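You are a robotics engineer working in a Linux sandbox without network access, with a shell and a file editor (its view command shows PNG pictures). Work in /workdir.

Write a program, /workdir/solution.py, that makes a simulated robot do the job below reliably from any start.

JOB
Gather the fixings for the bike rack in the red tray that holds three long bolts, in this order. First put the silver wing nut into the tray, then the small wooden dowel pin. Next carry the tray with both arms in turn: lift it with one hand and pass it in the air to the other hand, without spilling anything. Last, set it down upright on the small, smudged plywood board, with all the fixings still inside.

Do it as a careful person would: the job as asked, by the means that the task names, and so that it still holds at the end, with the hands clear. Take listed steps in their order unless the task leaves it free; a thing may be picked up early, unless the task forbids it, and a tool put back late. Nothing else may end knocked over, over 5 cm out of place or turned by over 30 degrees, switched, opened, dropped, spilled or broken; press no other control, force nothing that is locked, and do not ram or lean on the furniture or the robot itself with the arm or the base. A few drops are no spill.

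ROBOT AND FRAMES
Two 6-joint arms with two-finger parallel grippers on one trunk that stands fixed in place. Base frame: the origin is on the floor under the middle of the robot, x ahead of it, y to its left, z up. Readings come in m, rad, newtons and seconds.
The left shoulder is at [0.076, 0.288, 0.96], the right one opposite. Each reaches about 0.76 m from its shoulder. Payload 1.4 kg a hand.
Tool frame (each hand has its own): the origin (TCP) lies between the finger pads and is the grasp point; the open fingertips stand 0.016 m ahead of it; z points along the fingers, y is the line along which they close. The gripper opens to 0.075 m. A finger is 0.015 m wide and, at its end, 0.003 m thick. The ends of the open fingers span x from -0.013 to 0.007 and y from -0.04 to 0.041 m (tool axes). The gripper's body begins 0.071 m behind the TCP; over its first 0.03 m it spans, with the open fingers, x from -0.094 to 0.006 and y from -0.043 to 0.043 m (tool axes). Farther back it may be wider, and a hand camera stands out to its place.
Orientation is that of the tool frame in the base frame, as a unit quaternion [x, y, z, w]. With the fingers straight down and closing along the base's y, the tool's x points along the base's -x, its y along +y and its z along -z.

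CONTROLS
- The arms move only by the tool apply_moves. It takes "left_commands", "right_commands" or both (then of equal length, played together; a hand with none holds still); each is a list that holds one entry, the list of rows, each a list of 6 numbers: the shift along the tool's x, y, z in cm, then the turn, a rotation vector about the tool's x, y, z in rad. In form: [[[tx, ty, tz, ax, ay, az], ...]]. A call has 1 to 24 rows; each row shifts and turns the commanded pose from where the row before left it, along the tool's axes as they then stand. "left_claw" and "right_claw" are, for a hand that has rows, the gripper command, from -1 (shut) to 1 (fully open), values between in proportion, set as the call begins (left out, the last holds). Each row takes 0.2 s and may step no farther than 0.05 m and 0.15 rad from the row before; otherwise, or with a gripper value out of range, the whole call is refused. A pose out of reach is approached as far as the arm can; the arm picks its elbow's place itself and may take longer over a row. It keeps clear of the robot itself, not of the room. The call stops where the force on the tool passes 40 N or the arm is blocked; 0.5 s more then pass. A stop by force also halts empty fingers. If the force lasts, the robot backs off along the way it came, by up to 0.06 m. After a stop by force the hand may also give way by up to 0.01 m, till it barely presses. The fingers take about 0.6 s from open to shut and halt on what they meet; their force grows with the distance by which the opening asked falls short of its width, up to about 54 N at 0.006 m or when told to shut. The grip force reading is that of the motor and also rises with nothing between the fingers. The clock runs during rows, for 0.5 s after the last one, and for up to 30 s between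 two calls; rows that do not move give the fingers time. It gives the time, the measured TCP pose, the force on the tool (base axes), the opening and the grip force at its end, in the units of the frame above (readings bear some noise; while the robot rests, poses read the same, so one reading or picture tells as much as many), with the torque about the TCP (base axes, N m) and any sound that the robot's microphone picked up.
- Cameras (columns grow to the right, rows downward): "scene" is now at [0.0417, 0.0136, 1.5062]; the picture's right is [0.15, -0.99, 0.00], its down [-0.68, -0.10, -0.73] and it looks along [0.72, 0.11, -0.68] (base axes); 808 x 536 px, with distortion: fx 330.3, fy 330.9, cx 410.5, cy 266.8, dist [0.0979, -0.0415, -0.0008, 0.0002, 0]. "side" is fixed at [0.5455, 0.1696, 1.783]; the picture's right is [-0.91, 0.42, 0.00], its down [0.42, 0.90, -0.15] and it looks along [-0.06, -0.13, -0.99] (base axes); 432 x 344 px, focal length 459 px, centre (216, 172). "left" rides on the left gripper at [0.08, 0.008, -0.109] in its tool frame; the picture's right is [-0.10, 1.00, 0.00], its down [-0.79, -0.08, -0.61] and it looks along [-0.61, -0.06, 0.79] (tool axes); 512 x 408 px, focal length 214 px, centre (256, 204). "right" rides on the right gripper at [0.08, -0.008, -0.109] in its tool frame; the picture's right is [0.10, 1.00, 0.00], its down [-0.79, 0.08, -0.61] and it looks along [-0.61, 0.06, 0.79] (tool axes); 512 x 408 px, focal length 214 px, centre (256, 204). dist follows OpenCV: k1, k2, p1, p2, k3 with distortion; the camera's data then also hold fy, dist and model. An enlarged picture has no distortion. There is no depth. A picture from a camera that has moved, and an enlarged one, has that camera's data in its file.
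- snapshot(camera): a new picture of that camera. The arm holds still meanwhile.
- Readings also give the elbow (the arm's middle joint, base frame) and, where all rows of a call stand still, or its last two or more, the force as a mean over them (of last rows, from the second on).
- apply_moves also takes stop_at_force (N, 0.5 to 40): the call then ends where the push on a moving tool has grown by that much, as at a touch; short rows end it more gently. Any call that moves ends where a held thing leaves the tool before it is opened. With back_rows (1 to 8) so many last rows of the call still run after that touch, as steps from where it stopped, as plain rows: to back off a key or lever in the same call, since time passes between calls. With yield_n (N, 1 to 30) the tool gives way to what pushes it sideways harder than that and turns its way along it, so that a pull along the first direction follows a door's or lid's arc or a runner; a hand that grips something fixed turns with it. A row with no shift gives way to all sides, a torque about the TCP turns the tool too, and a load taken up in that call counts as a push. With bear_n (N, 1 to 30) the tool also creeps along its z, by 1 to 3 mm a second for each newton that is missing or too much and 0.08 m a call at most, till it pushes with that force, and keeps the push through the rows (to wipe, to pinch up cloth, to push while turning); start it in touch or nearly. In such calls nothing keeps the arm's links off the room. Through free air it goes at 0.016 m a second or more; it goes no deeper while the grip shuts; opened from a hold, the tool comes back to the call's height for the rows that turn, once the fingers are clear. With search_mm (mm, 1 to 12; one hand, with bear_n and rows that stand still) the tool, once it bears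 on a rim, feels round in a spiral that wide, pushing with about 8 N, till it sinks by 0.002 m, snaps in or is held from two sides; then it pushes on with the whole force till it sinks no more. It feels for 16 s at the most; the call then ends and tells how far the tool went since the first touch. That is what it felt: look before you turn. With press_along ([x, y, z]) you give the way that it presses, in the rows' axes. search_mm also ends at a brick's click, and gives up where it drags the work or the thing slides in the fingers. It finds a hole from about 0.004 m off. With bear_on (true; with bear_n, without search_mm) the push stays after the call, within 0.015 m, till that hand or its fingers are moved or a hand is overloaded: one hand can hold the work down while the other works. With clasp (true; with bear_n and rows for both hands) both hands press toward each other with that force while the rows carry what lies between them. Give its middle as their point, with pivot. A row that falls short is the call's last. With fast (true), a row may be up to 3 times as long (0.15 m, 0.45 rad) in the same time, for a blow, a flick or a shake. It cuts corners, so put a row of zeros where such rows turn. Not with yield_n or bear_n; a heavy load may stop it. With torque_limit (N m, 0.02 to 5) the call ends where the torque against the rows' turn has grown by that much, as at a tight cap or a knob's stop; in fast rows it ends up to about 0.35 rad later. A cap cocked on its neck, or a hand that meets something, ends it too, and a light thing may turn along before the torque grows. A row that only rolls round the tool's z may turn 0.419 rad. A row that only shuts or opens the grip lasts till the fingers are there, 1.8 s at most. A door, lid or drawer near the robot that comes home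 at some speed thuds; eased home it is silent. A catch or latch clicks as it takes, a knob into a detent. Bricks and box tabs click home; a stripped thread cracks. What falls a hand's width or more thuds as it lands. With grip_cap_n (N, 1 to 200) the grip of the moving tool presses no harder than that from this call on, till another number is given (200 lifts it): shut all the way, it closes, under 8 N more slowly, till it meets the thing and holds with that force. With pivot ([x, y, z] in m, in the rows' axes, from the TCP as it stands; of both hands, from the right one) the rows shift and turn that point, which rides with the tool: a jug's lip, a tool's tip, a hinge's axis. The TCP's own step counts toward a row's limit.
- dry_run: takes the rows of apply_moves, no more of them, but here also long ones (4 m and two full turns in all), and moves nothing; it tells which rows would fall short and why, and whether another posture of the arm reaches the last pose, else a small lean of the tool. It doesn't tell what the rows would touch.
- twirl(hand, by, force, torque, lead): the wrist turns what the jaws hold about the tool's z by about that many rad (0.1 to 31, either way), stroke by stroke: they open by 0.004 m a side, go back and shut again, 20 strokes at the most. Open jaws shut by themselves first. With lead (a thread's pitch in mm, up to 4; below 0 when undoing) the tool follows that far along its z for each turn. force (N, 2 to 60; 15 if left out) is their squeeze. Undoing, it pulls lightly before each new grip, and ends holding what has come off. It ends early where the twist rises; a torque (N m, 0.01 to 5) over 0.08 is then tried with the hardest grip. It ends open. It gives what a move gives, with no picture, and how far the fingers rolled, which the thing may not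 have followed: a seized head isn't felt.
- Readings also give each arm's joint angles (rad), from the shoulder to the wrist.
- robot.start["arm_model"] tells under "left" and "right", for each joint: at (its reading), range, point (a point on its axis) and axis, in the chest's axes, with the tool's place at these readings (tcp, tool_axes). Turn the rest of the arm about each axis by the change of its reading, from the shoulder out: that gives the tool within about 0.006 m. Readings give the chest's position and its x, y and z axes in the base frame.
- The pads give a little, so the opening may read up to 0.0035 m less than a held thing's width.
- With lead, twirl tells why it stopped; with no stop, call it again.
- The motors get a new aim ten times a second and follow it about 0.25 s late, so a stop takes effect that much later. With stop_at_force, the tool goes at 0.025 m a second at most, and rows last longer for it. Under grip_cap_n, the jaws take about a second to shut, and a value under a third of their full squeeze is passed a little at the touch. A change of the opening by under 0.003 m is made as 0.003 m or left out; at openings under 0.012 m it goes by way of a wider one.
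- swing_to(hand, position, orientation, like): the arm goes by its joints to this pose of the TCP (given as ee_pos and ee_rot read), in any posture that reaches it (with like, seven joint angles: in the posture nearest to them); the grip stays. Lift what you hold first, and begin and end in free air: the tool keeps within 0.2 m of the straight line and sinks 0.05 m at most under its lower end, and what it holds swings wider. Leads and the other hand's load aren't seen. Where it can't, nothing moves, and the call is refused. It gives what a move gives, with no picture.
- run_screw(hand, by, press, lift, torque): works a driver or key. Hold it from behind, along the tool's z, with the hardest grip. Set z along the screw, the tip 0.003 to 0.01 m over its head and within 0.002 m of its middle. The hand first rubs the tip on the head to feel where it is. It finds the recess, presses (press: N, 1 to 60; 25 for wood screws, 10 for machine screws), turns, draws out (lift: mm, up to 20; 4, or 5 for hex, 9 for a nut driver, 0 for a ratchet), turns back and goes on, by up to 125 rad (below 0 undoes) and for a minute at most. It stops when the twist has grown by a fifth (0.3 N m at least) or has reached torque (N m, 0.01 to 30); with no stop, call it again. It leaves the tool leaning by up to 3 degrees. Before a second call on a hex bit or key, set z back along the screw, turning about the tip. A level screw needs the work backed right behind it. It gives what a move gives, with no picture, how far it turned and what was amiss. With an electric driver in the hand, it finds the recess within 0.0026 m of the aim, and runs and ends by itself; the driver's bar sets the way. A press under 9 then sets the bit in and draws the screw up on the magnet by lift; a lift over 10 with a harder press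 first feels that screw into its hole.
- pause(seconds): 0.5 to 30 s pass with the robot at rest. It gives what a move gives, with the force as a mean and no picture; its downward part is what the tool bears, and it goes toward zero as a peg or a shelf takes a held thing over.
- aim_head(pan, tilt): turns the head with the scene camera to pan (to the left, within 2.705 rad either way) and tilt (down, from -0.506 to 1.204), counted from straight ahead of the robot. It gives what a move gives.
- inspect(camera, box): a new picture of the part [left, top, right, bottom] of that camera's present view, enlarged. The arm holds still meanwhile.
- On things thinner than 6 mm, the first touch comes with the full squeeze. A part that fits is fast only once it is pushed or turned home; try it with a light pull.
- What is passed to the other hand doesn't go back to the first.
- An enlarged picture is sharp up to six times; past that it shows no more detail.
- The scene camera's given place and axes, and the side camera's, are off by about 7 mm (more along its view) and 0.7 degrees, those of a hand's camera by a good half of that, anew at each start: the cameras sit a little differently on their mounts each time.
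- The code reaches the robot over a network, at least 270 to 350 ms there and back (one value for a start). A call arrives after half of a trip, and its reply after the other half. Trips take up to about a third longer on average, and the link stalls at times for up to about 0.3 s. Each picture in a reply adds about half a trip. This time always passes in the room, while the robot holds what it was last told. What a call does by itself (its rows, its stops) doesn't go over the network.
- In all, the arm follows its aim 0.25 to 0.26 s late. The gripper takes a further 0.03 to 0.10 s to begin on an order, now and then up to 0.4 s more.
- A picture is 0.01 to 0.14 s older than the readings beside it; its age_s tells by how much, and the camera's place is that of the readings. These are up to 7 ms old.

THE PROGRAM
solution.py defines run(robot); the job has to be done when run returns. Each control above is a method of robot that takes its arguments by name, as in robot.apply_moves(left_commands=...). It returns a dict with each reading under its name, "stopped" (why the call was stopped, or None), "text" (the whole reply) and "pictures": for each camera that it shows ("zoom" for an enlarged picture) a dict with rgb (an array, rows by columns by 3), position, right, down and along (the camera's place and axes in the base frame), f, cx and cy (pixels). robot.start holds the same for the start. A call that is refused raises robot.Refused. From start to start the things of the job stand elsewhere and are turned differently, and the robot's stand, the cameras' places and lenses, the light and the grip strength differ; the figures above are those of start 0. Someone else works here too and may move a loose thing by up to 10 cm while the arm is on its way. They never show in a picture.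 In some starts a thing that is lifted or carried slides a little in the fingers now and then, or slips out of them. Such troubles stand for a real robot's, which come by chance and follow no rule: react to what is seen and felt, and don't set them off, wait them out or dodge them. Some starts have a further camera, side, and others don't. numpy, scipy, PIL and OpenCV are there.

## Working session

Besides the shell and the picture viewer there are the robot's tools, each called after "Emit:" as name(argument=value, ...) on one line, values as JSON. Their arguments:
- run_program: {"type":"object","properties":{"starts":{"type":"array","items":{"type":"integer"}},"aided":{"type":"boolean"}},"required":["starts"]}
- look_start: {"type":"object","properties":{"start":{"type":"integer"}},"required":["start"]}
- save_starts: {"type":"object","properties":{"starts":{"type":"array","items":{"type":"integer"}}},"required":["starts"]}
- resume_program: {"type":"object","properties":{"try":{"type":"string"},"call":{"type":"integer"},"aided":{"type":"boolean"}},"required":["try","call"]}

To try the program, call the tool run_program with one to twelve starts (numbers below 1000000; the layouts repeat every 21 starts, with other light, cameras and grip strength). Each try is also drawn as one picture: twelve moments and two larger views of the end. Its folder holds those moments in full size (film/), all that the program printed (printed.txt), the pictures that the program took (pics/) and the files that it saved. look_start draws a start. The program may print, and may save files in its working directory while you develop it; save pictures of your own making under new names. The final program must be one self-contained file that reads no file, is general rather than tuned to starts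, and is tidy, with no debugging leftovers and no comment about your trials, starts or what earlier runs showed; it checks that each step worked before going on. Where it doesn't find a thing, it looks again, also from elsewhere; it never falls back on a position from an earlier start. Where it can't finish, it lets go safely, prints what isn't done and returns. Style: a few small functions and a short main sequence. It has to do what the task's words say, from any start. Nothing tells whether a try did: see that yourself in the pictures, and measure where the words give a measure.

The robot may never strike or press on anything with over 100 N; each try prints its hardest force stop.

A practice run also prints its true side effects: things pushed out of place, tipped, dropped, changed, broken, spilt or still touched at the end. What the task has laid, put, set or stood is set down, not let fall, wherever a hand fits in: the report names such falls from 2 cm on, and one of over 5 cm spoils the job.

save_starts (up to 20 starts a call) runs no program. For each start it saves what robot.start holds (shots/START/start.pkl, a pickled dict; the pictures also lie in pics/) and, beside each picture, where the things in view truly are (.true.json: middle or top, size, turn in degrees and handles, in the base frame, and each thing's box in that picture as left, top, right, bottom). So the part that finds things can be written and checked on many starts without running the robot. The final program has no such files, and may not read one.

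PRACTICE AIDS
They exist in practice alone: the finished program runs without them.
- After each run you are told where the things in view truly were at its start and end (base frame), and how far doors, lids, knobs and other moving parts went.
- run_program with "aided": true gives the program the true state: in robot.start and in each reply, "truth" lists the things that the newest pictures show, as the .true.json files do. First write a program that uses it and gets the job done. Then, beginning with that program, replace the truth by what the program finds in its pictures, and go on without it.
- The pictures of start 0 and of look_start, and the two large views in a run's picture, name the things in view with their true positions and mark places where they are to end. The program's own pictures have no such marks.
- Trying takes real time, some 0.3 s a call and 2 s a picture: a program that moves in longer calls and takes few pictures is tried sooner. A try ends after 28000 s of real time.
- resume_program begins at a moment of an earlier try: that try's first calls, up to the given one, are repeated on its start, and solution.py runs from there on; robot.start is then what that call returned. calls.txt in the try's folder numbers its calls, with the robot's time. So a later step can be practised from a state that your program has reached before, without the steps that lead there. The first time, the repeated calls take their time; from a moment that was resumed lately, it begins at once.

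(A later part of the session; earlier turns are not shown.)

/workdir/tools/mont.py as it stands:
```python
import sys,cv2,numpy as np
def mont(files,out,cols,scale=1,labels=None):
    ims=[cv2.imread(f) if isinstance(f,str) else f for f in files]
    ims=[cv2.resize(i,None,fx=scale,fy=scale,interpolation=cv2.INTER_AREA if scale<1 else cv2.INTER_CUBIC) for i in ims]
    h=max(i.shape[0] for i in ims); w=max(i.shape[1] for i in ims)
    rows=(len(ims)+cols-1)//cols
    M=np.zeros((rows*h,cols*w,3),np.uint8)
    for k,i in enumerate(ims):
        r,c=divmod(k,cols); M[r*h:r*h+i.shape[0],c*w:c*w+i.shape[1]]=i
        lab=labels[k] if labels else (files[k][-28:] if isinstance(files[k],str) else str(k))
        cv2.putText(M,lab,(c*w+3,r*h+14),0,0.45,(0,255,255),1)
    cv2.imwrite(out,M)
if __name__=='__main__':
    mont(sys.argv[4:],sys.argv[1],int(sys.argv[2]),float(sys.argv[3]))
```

Emit:
run_program(starts=[0], aided=true)

```text
start 0: the program crashed; ended at 46 s after 38 calls; force stops 0; side effects: none; picture: runs/003_start0/film.png
truly, at the start (base frame, m): wing nut middle [0.604, 0.082, 0.772], turned 129.0 degrees; bolt tray middle [0.587, 0.252, 0.782], turned -117.0 degrees; dowel pin middle [0.549, 0.029, 0.767], turned 102.0 degrees; rough plywood blank middle [0.628, -0.113, 0.771], turned -136.0 degrees; long bolt middle [0.561, 0.262, 0.773], turned -117.0 degrees
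truly, at the end (base frame, m): wing nut middle [0.604, 0.082, 0.772], turned 129.0 degrees; bolt tray middle [0.587, 0.252, 0.782], turned -117.0 degrees; dowel pin middle [0.549, 0.029, 0.767], turned 102.0 degrees; rough plywood blank middle [0.628, -0.113, 0.771], turned -136.0 degrees; long bolt middle [0.561, 0.262, 0.773], turned -117.0 degrees; long bolt middle [0.588, 0.254, 0.773], turned 63.0 degrees; long bolt middle [0.611, 0.237, 0.773], turned -117.0 degrees; pencil middle [0.73, 0.15, 0.766], turned -78.0 degrees; plywood strip middle [0.715, 0.523, 0.784], turned -90.0 degrees; plywood strip middle [0.715, 0.524, 0.769], turned -90.0 degrees; plywood strip middle [0.765, 0.527, 0.784], turned -90.0 degrees; plywood strip middle [0.765, 0.526, 0.769], turned -90.0 degrees; drilled strip middle [0.835, 0.457, 0.769], turned -90.0 degrees; wooden roller middle [0.915, 0.297, 0.792], turned -13.0 degrees; wooden roller middle [0.92, 0.407, 0.792], turned -7.0 degrees; wooden roller middle [0.94, 0.352, 0.792], turned -51.0 degrees
truly, parts that move: bench cupboard door turns from 0 (shut) to 105 (open) degrees: 0 at the start, 0 to 0 on the way, 0 at the end
ngles: [-0.696, 0.234, 0.0, 1.37, 1.525, 1.574, -0.41]
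right_elbow: [0.122, -0.352, 1.2172]
left joints allow a turn about the tool's z of: [1.92, -2.269]
chest position: [0.0001, -0.0001, 0.9599]
chest axes: [[1.0, 0.0, 0.0], [0.0, 1.0, 0.0], [0.0, 0.0, 1.0]]
head pan, tilt: [0.002, 0.948]
time: 42.3
left_ee_pos: [0.5317, 0.2597, 0.8995]
left_ee_rot: [0.132, 0.979, -0.024, 0.156]
left_ft_force: [4.2, -0.2, -0.1]
left_mean force: [4.79, -0.34, -0.37]
left_wrist_torque: [0.05, 0.01, -0.01]
left_opening: 0.019
left_finger_force: 0.1
left_joint angles: [0.08, 0.696, 0.0, 1.197, 0.935, 1.508, -0.178]
left_elbow: [0.2489, 0.2851, 1.1621]
right_ee_pos: [0.2712, -0.5006, 1.0282]
right_ee_rot: [0.143, 0.99, -0.005, 0.004]
right_ft_force: [-1.5, 1.2, -1.3]
right_mean force: [-1.33, 1.58, -0.97]
right_wrist_torque: [0.0, -0.02, -0.05]
right_opening: 0.0749
right_finger_force: 0.0
right_joint angles: [-0.696, 0.234, 0.0, 1.37, 1.525, 1.574, -0.41]
right_elbow: [0.122, -0.352, 1.2172]
left joints allow a turn about the tool's z of: [1.92, -2.269]
chest position: [0.0001, -0.0001, 0.9599]
chest axes: [[1.0, 0.0, 0.0], [0.0, 1.0, 0.0], [0.0, 0.0, 1.0]]
head pan, tilt: [0.002, 0.948]
time: 44.8
left_ee_pos: [0.5309, 0.2594, 0.9004]
left_ee_rot: [0.132, 0.979, -0.024, 0.155]
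left_ft_force: [3.2, -1.2, -0.3]
left_mean force: [2.07, -0.07, -0.41]
left_wrist_torque: [0.03, 0.04, 0.0]
left_opening: 0.0
left_finger_force: 41.4
left_joint angles: [0.08, 0.696, 0.0, 1.194, 0.942, 1.506, -0.178]
left_elbow: [0.2489, 0.2851, 1.1621]
right_ee_pos: [0.2712, -0.5007, 1.0282]
right_ee_rot: [0.143, 0.99, -0.005, 0.004]
right_ft_force: [-1.0, 1.0, -0.7]
right_mean force: [-1.39, 1.63, -1.05]
right_wrist_torque: [-0.01, -0.05, -0.04]
right_opening: 0.0749
right_finger_force: 0.0
right_joint angles: [-0.696, 0.234, 0.0, 1.37, 1.525, 1.574, -0.41]
right_elbow: [0.122, -0.352, 1.2172]
left joints allow a turn about the tool's z of: [1.92, -2.269]
chest position: [0.0001, -0.0001, 0.9599]
chest axes: [[1.0, 0.0, 0.0], [0.0, 1.0, 0.0], [0.0, 0.0, 1.0]]
head pan, tilt: [0.002, 0.948]
Traceback (most recent call last):
  File "solution.py", line 60, in run
    u=proj(r['pictures']['scene'],r['left_ee_pos'])
                                  ~^^^^^^^^^^^^^^^
KeyError: 'left_ee_pos'
```

```bash
cd /workdir; ls runs/003_start0 runs/003_start0/pics; cat runs/003_start0/calls.txt; cut -c1-420 runs/003_start0/printed.txt | head -150
```

```text
runs/003_start0:
calls.txt
film
film.png
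pics
printed.txt
solution.py

runs/003_start0/pics:
000_left.json
000_left.png
000_right.json
000_right.png
000_scene.json
000_scene.png
000_side.json
000_side.png
008_scene.json
008_scene.png
009_zoom.json
009_zoom.png
010_zoom.json
010_zoom.png
011_zoom.json
011_zoom.png
012_zoom.json
012_zoom.png
013_zoom.json
013_zoom.png
017_left.json
017_left.png
019_left.json
019_left.png
020_zoom.json
020_zoom.png
024_left.json
024_left.png
026_left.json
026_left.png
027_zoom.json
027_zoom.png
031_left.json
031_left.png
033_left.json
033_left.png
034_zoom.json
034_zoom.png
038_left.json
038_left.png
040_left.json
040_left.png
042_left.json
042_left.png
044_scene.json
044_scene.png
1 3.4 s apply_moves
2 7.5 s apply_moves
3 8.5 s apply_moves
4 9.6 s apply_moves
5 10.7 s apply_moves
6 12.1 s aim_head
7 12.5 s snapshot
8 13.0 s inspect
9 13.7 s inspect
10 14.2 s inspect
11 14.8 s inspect
12 15.3 s inspect
13 15.9 s dry_run
14 20.4 s apply_moves
15 20.8 s snapshot
16 22.4 s apply_moves
17 22.8 s snapshot
18 23.3 s inspect
19 24.9 s apply_moves
20 26.5 s apply_moves
21 26.8 s snapshot
22 28.5 s apply_moves
23 28.8 s snapshot
24 29.4 s inspect
25 31.0 s apply_moves
26 33.5 s apply_moves
27 33.9 s snapshot
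28 35.5 s apply_moves
29 35.8 s snapshot
30 36.4 s inspect
31 38.0 s apply_moves
32 39.9 s apply_moves
33 40.3 s snapshot
34 42.3 s apply_moves
35 42.7 s snapshot
36 44.8 s apply_moves
37 45.1 s snapshot
38 45.7 s snapshot
[{'name': 'wing nut', 'centre': [0.604, 0.082, 0.772], 'size': [0.038, 0.012, 0.019], 'yaw': 129.0, 'tilt': 0, 'foot_top_z': [0.762, 0.781]}, {'name': 'bolt tray', 'centre': [0.587, 0.252, 0.782], 'size': [0.16, 0.11, 0.04], 'yaw': -117.0, 'tilt': 0, 'foot_top_z': [0.762, 0.802]}, {'name': 'dowel pin', 'centre': [0.549, 0.029, 0.767], 'size': [0.04, 0.01, 0.01], 'yaw': 102.0, 'tilt': 0, 'foot_top_z': [0.762, 0.772]},
left go [0.27 0.52 1.03] err mm [ -4.3 -20.4  -1.6] deg [ 0.6  -0.14 -0.64] None [-1.8, -1.9, -1.7] [] 3.4
time: 3.4
left_ee_pos: [0.2657, 0.4996, 1.0284]
left_ee_rot: [-0.144, 0.99, 0.005, 0.002]
left_ft_force: [-1.8, -1.9, -1.7]
left_wrist_torque: [0.01, 0.02, 0.0]
left_opening: 0.0749
left_finger_force: 0.1
left_joint angles: [-0.705, 0.22, 0.0, 1.388, 1.527, 1.576, -0.417]
left_elbow: [0.1189, 0.3499, 1.2179]
left hand out of reach, approached as far as the arm can: row 13 (row 13: joint 4 at its end (1 is at the shoulder); short by 0.02 m and 0.017 rad)
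right_ee_pos: [0.2681, -0.056, 0.9932]
right_ee_rot: [-0.001, 1.0, 0.0, 0.003]
right_ft_force: [-0.1, 0.7, -0.3]
right_wrist_torque: [-0.02, -0.03, -0.01]
right_opening: 0.0749
right_finger_force: 0.0
right_joint angles: [0.771, 0.304, 0.0, 1.421, 1.414, 1.576, 0.77]
right_elbow: [0.131, -0.2311, 1.212]
left joints allow a turn about the tool's z of: [1.571, -2.618]
chest position: [0.0001, -0.0001, 0.9599]
chest axes: [[1.0, 0.0, 0.0], [0.0, 1.0, 0.0], [0.0, 0.0, 1.0]]
head pan, tilt: [0.154, 0.752]
right go [ 0.27 -0.52  1.03] err mm [ 1.1 20.4 -2.1] deg [-0.62 -0.25  0.75] None [-1.9, 3.0, -1.7] [] 7.5
[0.2659, 0.4997, 1.0285] [-0.144, 0.99, 0.005, 0.002]
[0.2659, 0.4998, 1.0286] [-0.144, 0.99, 0.005, 0.002]
[0.2659, 0.4999, 1.0285] [-0.144, 0.99, 0.005, 0.002]
time: 12.1
left_ee_pos: [0.266, 0.5001, 1.0281]
left_ee_rot: [-0.144, 0.99, 0.005, 0.001]
left_ft_force: [-2.4, -2.1, -2.8]
left_wrist_torque: [0.02, -0.01, 0.06]
left_opening: 0.0749
left_finger_force: 0.1
left_joint angles: [-0.705, 0.222, 0.0, 1.386, 1.527, 1.576, -0.417]
left_elbow: [0.1191, 0.3508, 1.218]
right_ee_pos: [0.2712, -0.4998, 1.028]
right_ee_rot: [0.143, 0.99, -0.005, 0.004]
right_ft_force: [-1.9, 2.9, -3.0]
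right_wrist_torque: [-0.01, 0.0, -0.03]
right_opening: 0.0749
right_finger_force: 0.1
right_joint angles: [-0.695, 0.232, 0.0, 1.372, 1.525, 1.574, -0.408]
right_elbow: [0.122, -0.352, 1.2172]
chest position: [0.0001, -0.0001, 0.9599]
chest axes: [[1.0, 0.0, 0.0], [0.0, 1.0, 0.0], [0.0, 0.0, 1.0]]
head pan, tilt: [0.002, 0.948] []
taken ['scene']
6.76 times; it has an f, cx and cy of its own {'position': array([3.1600e-02, 1.0000e-04, 1.4899e+00]), 'right': array([ 0.0014, -1.    ,  0.    ]), 'down': array([-0.8119, -0.0012, -0.5837]), 'along': array([ 5.837e-01,  8.000e-04, -8.119e-01]), 'f': 2234.3, 'cx': 602.5, 'cy': 382.3, 'age_s': 0.045, 'rgb': (539, 808, 3)}
6.76 times; it has an f, cx and cy of its own {'position': array([3.1600e-02, 1.0000e-04, 1.4899e+00]), 'right': array([ 0.0014, -1.    ,  0.    ]), 'down': array([-0.8119, -0.0012, -0.5837]), 'along': array([ 5.837e-01,  8.000e-04, -8.119e-01]), 'f': 2231.9, 'cx': 474.6, 'cy': 267.9, 'age_s': 0.03, 'rgb': (539, 808, 3)}
3.88 times; it has an f, cx and cy of its own {'position': array([3.1600e-02, 1.0000e-04, 1.4899e+00]), 'right': array([ 0.0014, -1.    ,  0.    ]), 'down': array([-0.8119, -0.0012, -0.5837]), 'along': array([ 5.837e-01,  8.000e-04, -8.119e-01]), 'f': 1280.1, 'cx': 755.9, 'cy': 325.5, 'age_s': 0.024, 'rgb': (539, 808, 3)}
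3.88 times; it has an f, cx and cy of its own {'position': array([3.1600e-02, 1.0000e-04, 1.4899e+00]), 'right': array([ 0.0014, -1.    ,  0.    ]), 'down': array([-0.8119, -0.0012, -0.5837]), 'along': array([ 5.837e-01,  8.000e-04, -8.119e-01]), 'f': 1282.3, 'cx': 252.8, 'cy': 360.1, 'age_s': 0.045, 'rgb': (539, 808, 3)}
2.66 times; it has an f, cx and cy of its own {'position': array([3.1600e-02, 1.0000e-04, 1.4899e+00]), 'right': array([ 0.0014, -1.    ,  0.    ]), 'down': array([-0.8119, -0.0012, -0.5837]), 'along': array([ 5.837e-01,  8.000e-04, -8.119e-01]), 'f': 877.6, 'cx': 417.9, 'cy': 312.4, 'age_s': 0.039, 'rgb': (539, 808, 3)}
{'stopped': None, 'text': 'left hand would fall short: row 5, 6, 7 (row 5: joint 4 at its end (1 is at the shoulder); short by 0.078 m and 0.035 rad; no clear posture reaches the last pose from here)', 'left hand would fall short': 'row 5, 6, 7 (row 5: joint 4 at its end (1 is at the shoulder); short by 0.078 m and 0.035 rad; no clear posture reaches the last pose from here)', 'truth': [{'name': 'wing nut', 'centre':
left go [0.584 0.082 0.902] err mm [-32.4  11.1   0.2] deg [0.29 2.14 1.54] None [0.1, 0.0, 0.9] [] 20.4
[{'name': 'wing nut', 'centre': [0.604, 0.082, 0.772], 'size': [0.038, 0.012, 0.019], 'yaw': 129.0, 'tilt': 0, 'foot_top_z': [0.762, 0.781]}, {'name': 'bolt tray', 'centre': [0.587, 0.252, 0.782], 'size': [0.16, 0.11, 0.04], 'yaw': -117.0, 'tilt': 0, 'foot_top_z': [0.762, 0.802]}, {'name': 'dowel pin', 'centre': [0.549, 0.029, 0.767], 'size': [0.04, 0.01, 0.01], 'yaw': 102.0, 'tilt': 0, 'foot_top_z': [0.762, 0.772]},
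left go [0.584 0.082 0.832] err mm [-35.   11.5  -0.2] deg [0.42 2.23 1.56] None [-1.6, 1.0, -1.5] [] 22.4
[{'name': 'wing nut', 'centre': [0.604, 0.082, 0.772], 'size': [0.038, 0.012, 0.019], 'yaw': 129.0, 'tilt': 0, 'foot_top_z': [0.762, 0.781]}, {'name': 'bolt tray', 'centre': [0.587, 0.252, 0.782], 'size': [0.16, 0.11, 0.04], 'yaw': -117.0, 'tilt': 0, 'foot_top_z': [0.762, 0.802]}, {'name': 'dowel pin', 'centre': [0.549, 0.029, 0.767], 'size': [0.04, 0.01, 0.01], 'yaw': 102.0, 'tilt': 0, 'foot_top_z': [0.762, 0.772]},
2.04 times; it has an f, cx and cy of its own {'position': array([0.4443, 0.1311, 0.9112]), 'right': array([0.3567, 0.9339, 0.0244]), 'down': array([ 0.5234, -0.2214,  0.8228]), 'along': array([ 0.7738, -0.2808, -0.5679]), 'f': 436.3, 'cx': 256.0, 'cy': 204.0, 'age_s': 0.033, 'rgb': (408, 512, 3)}
left go [0.584 0.082 0.902] err mm [-30.5   9.4   6.9] deg [-0.26  0.81  1.49] None [0.1, -0.3, 0.0] [] 24.9
left go [0.529 0.029 0.902] err mm [-35.8   8.   -9.6] deg [1.1  3.17 1.18] None [1.9, -0.9, -2.9] [] 26.5
[{'name': 'wing nut', 'centre': [0.604, 0.082, 0.772], 'size': [0.038, 0.012, 0.019], 'yaw': 129.0, 'tilt': 0, 'foot_top_z': [0.762, 0.781]}, {'name': 'bolt tray', 'centre': [0.587, 0.252, 0.782], 'size': [0.16, 0.11, 0.04], 'yaw': -117.0, 'tilt': 0, 'foot_top_z': [0.762, 0.802]}, {'name': 'dowel pin', 'centre': [0.549, 0.029, 0.767], 'size': [0.04, 0.01, 0.01], 'yaw': 102.0, 'tilt': 0, 'foot_top_z': [0.762, 0.772]},
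left go [0.529 0.029 0.832] err mm [-28.9   3.2  11. ] deg [-0.59  0.72  1.3 ] None [5.6, -3.2, 1.8] [] 28.5
[{'name': 'wing nut', 'centre': [0.604, 0.082, 0.772], 'size': [0.038, 0.012, 0.019], 'yaw': 129.0, 'tilt': 0, 'foot_top_z': [0.762, 0.781]}, {'name': 'bolt tray', 'centre': [0.587, 0.252, 0.782], 'size': [0.16, 0.11, 0.04], 'yaw': -117.0, 'tilt': 0, 'foot_top_z': [0.762, 0.802]}, {'name': 'dowel pin', 'centre': [0.549, 0.029, 0.767], 'size': [0.04, 0.01, 0.01], 'yaw': 102.0, 'tilt': 0, 'foot_top_z': [0.762, 0.772]},
2.04 times; it has an f, cx and cy of its own {'position': array([0.3938, 0.0713, 0.9188]), 'right': array([0.3597, 0.9328, 0.0204]), 'down': array([ 0.5001, -0.2112,  0.8399]), 'along': array([ 0.7877, -0.2918, -0.5425]), 'f': 436.3, 'cx': 256.0, 'cy': 204.0, 'age_s': 0.047, 'rgb': (408, 512, 3)}
left go [0.529 0.029 0.902] err mm [-30.4   5.7  -4.6] deg [0.27 1.89 1.42] None [-5.8, 3.3, -2.2] [] 31.0
left go [0.567 0.252 0.902] err mm [-36.9   7.8  -4.2] deg [0.33 1.9  1.79] None [-1.8, -0.5, -1.8] [] 33.5
[{'name': 'wing nut', 'centre': [0.604, 0.082, 0.772], 'size': [0.038, 0.012, 0.019], 'yaw': 129.0, 'tilt': 0, 'foot_top_z': [0.762, 0.781]}, {'name': 'bolt tray', 'centre': [0.587, 0.252, 0.782], 'size': [0.16, 0.11, 0.04], 'yaw': -117.0, 'tilt': 0, 'foot_top_z': [0.762, 0.802]}, {'name': 'dowel pin', 'centre': [0.549, 0.029, 0.767], 'size': [0.04, 0.01, 0.01], 'yaw': 102.0, 'tilt': 0, 'foot_top_z': [0.762, 0.772]},
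left go [0.567 0.252 0.832] err mm [-34.1   8.3  11.1] deg [0.25 0.62 1.81] None [-0.4, 0.4, 2.7] [] 35.5
[{'name': 'wing nut', 'centre': [0.604, 0.082, 0.772], 'size': [0.038, 0.012, 0.019], 'yaw': 129.0, 'tilt': 0, 'foot_top_z': [0.762, 0.781]}, {'name': 'bolt tray', 'centre': [0.587, 0.252, 0.782], 'size': [0.16, 0.11, 0.04], 'yaw': -117.0, 'tilt': 0, 'foot_top_z': [0.762, 0.802]}, {'name': 'dowel pin', 'centre': [0.549, 0.029, 0.767], 'size': [0.04, 0.01, 0.01], 'yaw': 102.0, 'tilt': 0, 'foot_top_z': [0.762, 0.772]},
2.04 times; it has an f, cx and cy of its own {'position': array([0.426 , 0.2973, 0.92  ]), 'right': array([0.3506, 0.9358, 0.035 ]), 'down': array([ 0.4991, -0.2184,  0.8385]), 'along': array([ 0.7925, -0.2765, -0.5437]), 'f': 436.3, 'cx': 256.0, 'cy': 204.0, 'age_s': 0.036, 'rgb': (408, 512, 3)}
left go [0.567 0.252 0.902] err mm [-35.7   7.6  -5.4] deg [0.49 2.22 1.8 ] None [-0.7, -0.1, -1.7] [] 38.0
time: 39.9
left_ee_pos: [0.5314, 0.26, 0.898]
left_ee_rot: [0.132, 0.979, -0.023, 0.155]
left_ft_force: [3.0, 0.2, -2.1]
left_mean force: [2.6, -0.47, -1.13]
left_wrist_torque: [0.02, -0.02, 0.02]
left_opening: 0.0379
left_finger_force: 0.0
left_joint angles: [0.08, 0.7, 0.0, 1.197, 0.935, 1.51, -0.178]
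left_elbow: [0.2489, 0.2851, 1.1621]
right_ee_pos: [0.2712, -0.5006, 1.0281]
right_ee_rot: [0.143, 0.99, -0.005, 0.004]
right_ft_force: [-1.4, 0.8, -1.7]
right_mean force: [-1.38, 1.74, -1.23]
right_wrist_torque: [-0.05, 0.02, -0.04]
right_opening: 0.0749
right_finger_force: 0.0
right_joint angles: [-0.696, 0.234, 0.0, 1.37, 1.525, 1.574, -0.41]
right_elbow: [0.122, -0.352, 1.2172]
left joints allow a turn about the tool's z of: [1.92, -2.269]
chest position: [0.0001, -0.0001, 0.9599]
chest axes: [[1.0, 0.0, 0.0], [0.0, 1.0, 0.0], [0.0, 0.0, 1.0]]
head pan, tilt: [0.002, 0.948]
time: 42.3
left_ee_pos: [0.5317, 0.2597, 0.8995]
left_ee_rot: [0.132, 0.979, -0.024, 0.156]
left_ft_force: [4.2, -0.2, -0.1]
left_mean force: [4.79, -0.34, -0.37]
left_wrist_torque: [0.05, 0.01, -0.01]
left_opening: 0.019
left_finger_force: 0.1
left_joint angles: [0.08, 0.696, 0.0, 1.197, 0.935, 1.508, -0.178]
left_elbow: [0.2489, 0.2851, 1.1621]
right_ee_pos: [0.2712, -0.5006, 1.0282]
right_ee_rot: [0.143, 0.99, -0.005, 0.004]
right_ft_force: [-1.5, 1.2, -1.3]
right_mean force: [-1.33, 1.58, -0.97]
right_wrist_torque: [0.0, -0.02, -0.05]
right_opening: 0.0749
right_finger_force: 0.0
right_joint angles: [-0.696, 0.234, 0.0, 1.37, 1.525, 1.574, -0.41]
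right_elbow: [0.122, -0.352, 1.2172]
left joints allow a turn about the tool's z of: [1.92, -2.269]
chest position: [0.0001, -0.0001, 0.9599]
chest axes: [[1.0, 0.0, 0.0], [0.0, 1.0, 0.0], [0.0, 0.0, 1.0]]
head pan, tilt: [0.002, 0.948]
time: 44.8
left_ee_pos: [0.5309, 0.2594, 0.9004]
left_ee_rot: [0.132, 0.979, -0.024, 0.155]
left_ft_force: [3.2, -1.2, -0.3]
left_mean force: [2.07, -0.07, -0.41]
left_wrist_torque: [0.03, 0.04, 0.0]
left_opening: 0.0
left_finger_force: 41.4
left_joint angles: [0.08, 0.696, 0.0, 1.194, 0.942, 1.506, -0.178]
left_elbow: [0.2489, 0.2851, 1.1621]
right_ee_pos: [0.2712, -0.5007, 1.0282]
right_ee_rot: [0.143, 0.99, -0.005, 0.004]
right_ft_force: [-1.0, 1.0, -0.7]
right_mean force: [-1.39, 1.63, -1.05]
right_wrist_torque: [-0.01, -0.05, -0.04]
right_opening: 0.0749
right_finger_force: 0.0
right_joint angles: [-0.696, 0.234, 0.0, 1.37, 1.525, 1.574, -0.41]
right_elbow: [0.122, -0.352, 1.2172]
left joints allow a turn about the tool's z of: [1.92, -2.269]
chest position: [0.0001, -0.0001, 0.9599]
chest axes: [[1.0, 0.0, 0.0], [0.0, 1.0, 0.0], [0.0, 0.0, 1.0]]
head pan, tilt: [0.002, 0.948]
Traceback (most recent call last):
  File "solution.py", line 60, in run
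    u=proj(r['pictures']['scene'],r['left_ee_pos'])
                                  ~^^^^^^^^^^^^^^^
```

View /workdir/runs/003_start0/film.png

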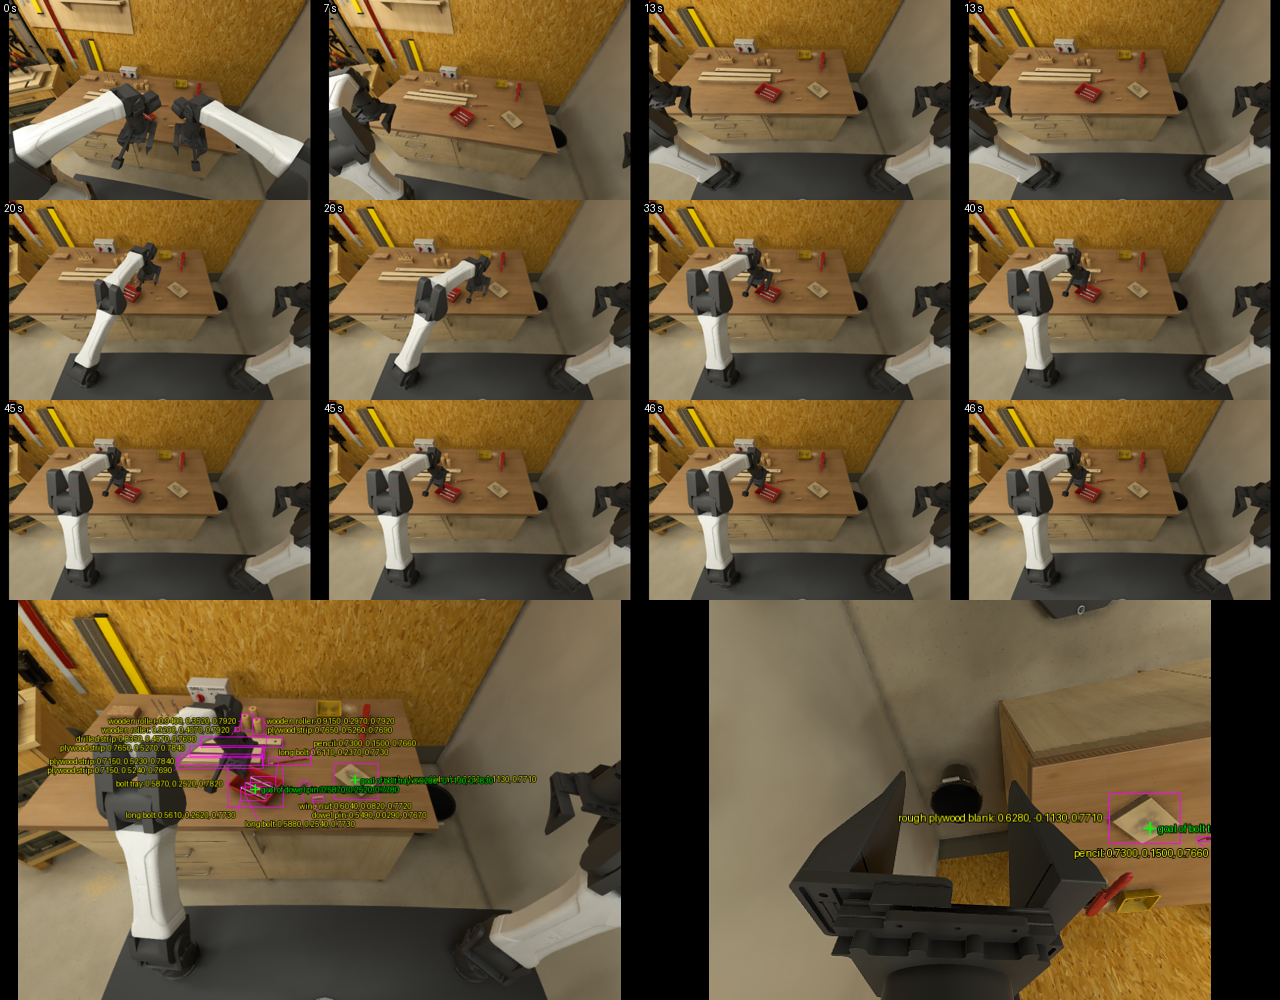

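```bash
cd /workdir; P=runs/003_start0/pics; python3 tools/mont.py view/a.png 2 1 $P/008_scene.png $P/013_zoom.png $P/009_zoom.png $P/010_zoom.png $P/011_zoom.png $P/012_zoom.png;  python3 tools/mont.py view/b.png 3 1.1 $P/0{17,19}_left.png $P/020_zoom.png $P/0{24,26}_left.png $P/027_zoom.png $P/0{31,33}_left.png $P/034_zoom.png $P/0{38,40,42}_left.png
```

```text
(no output)
```

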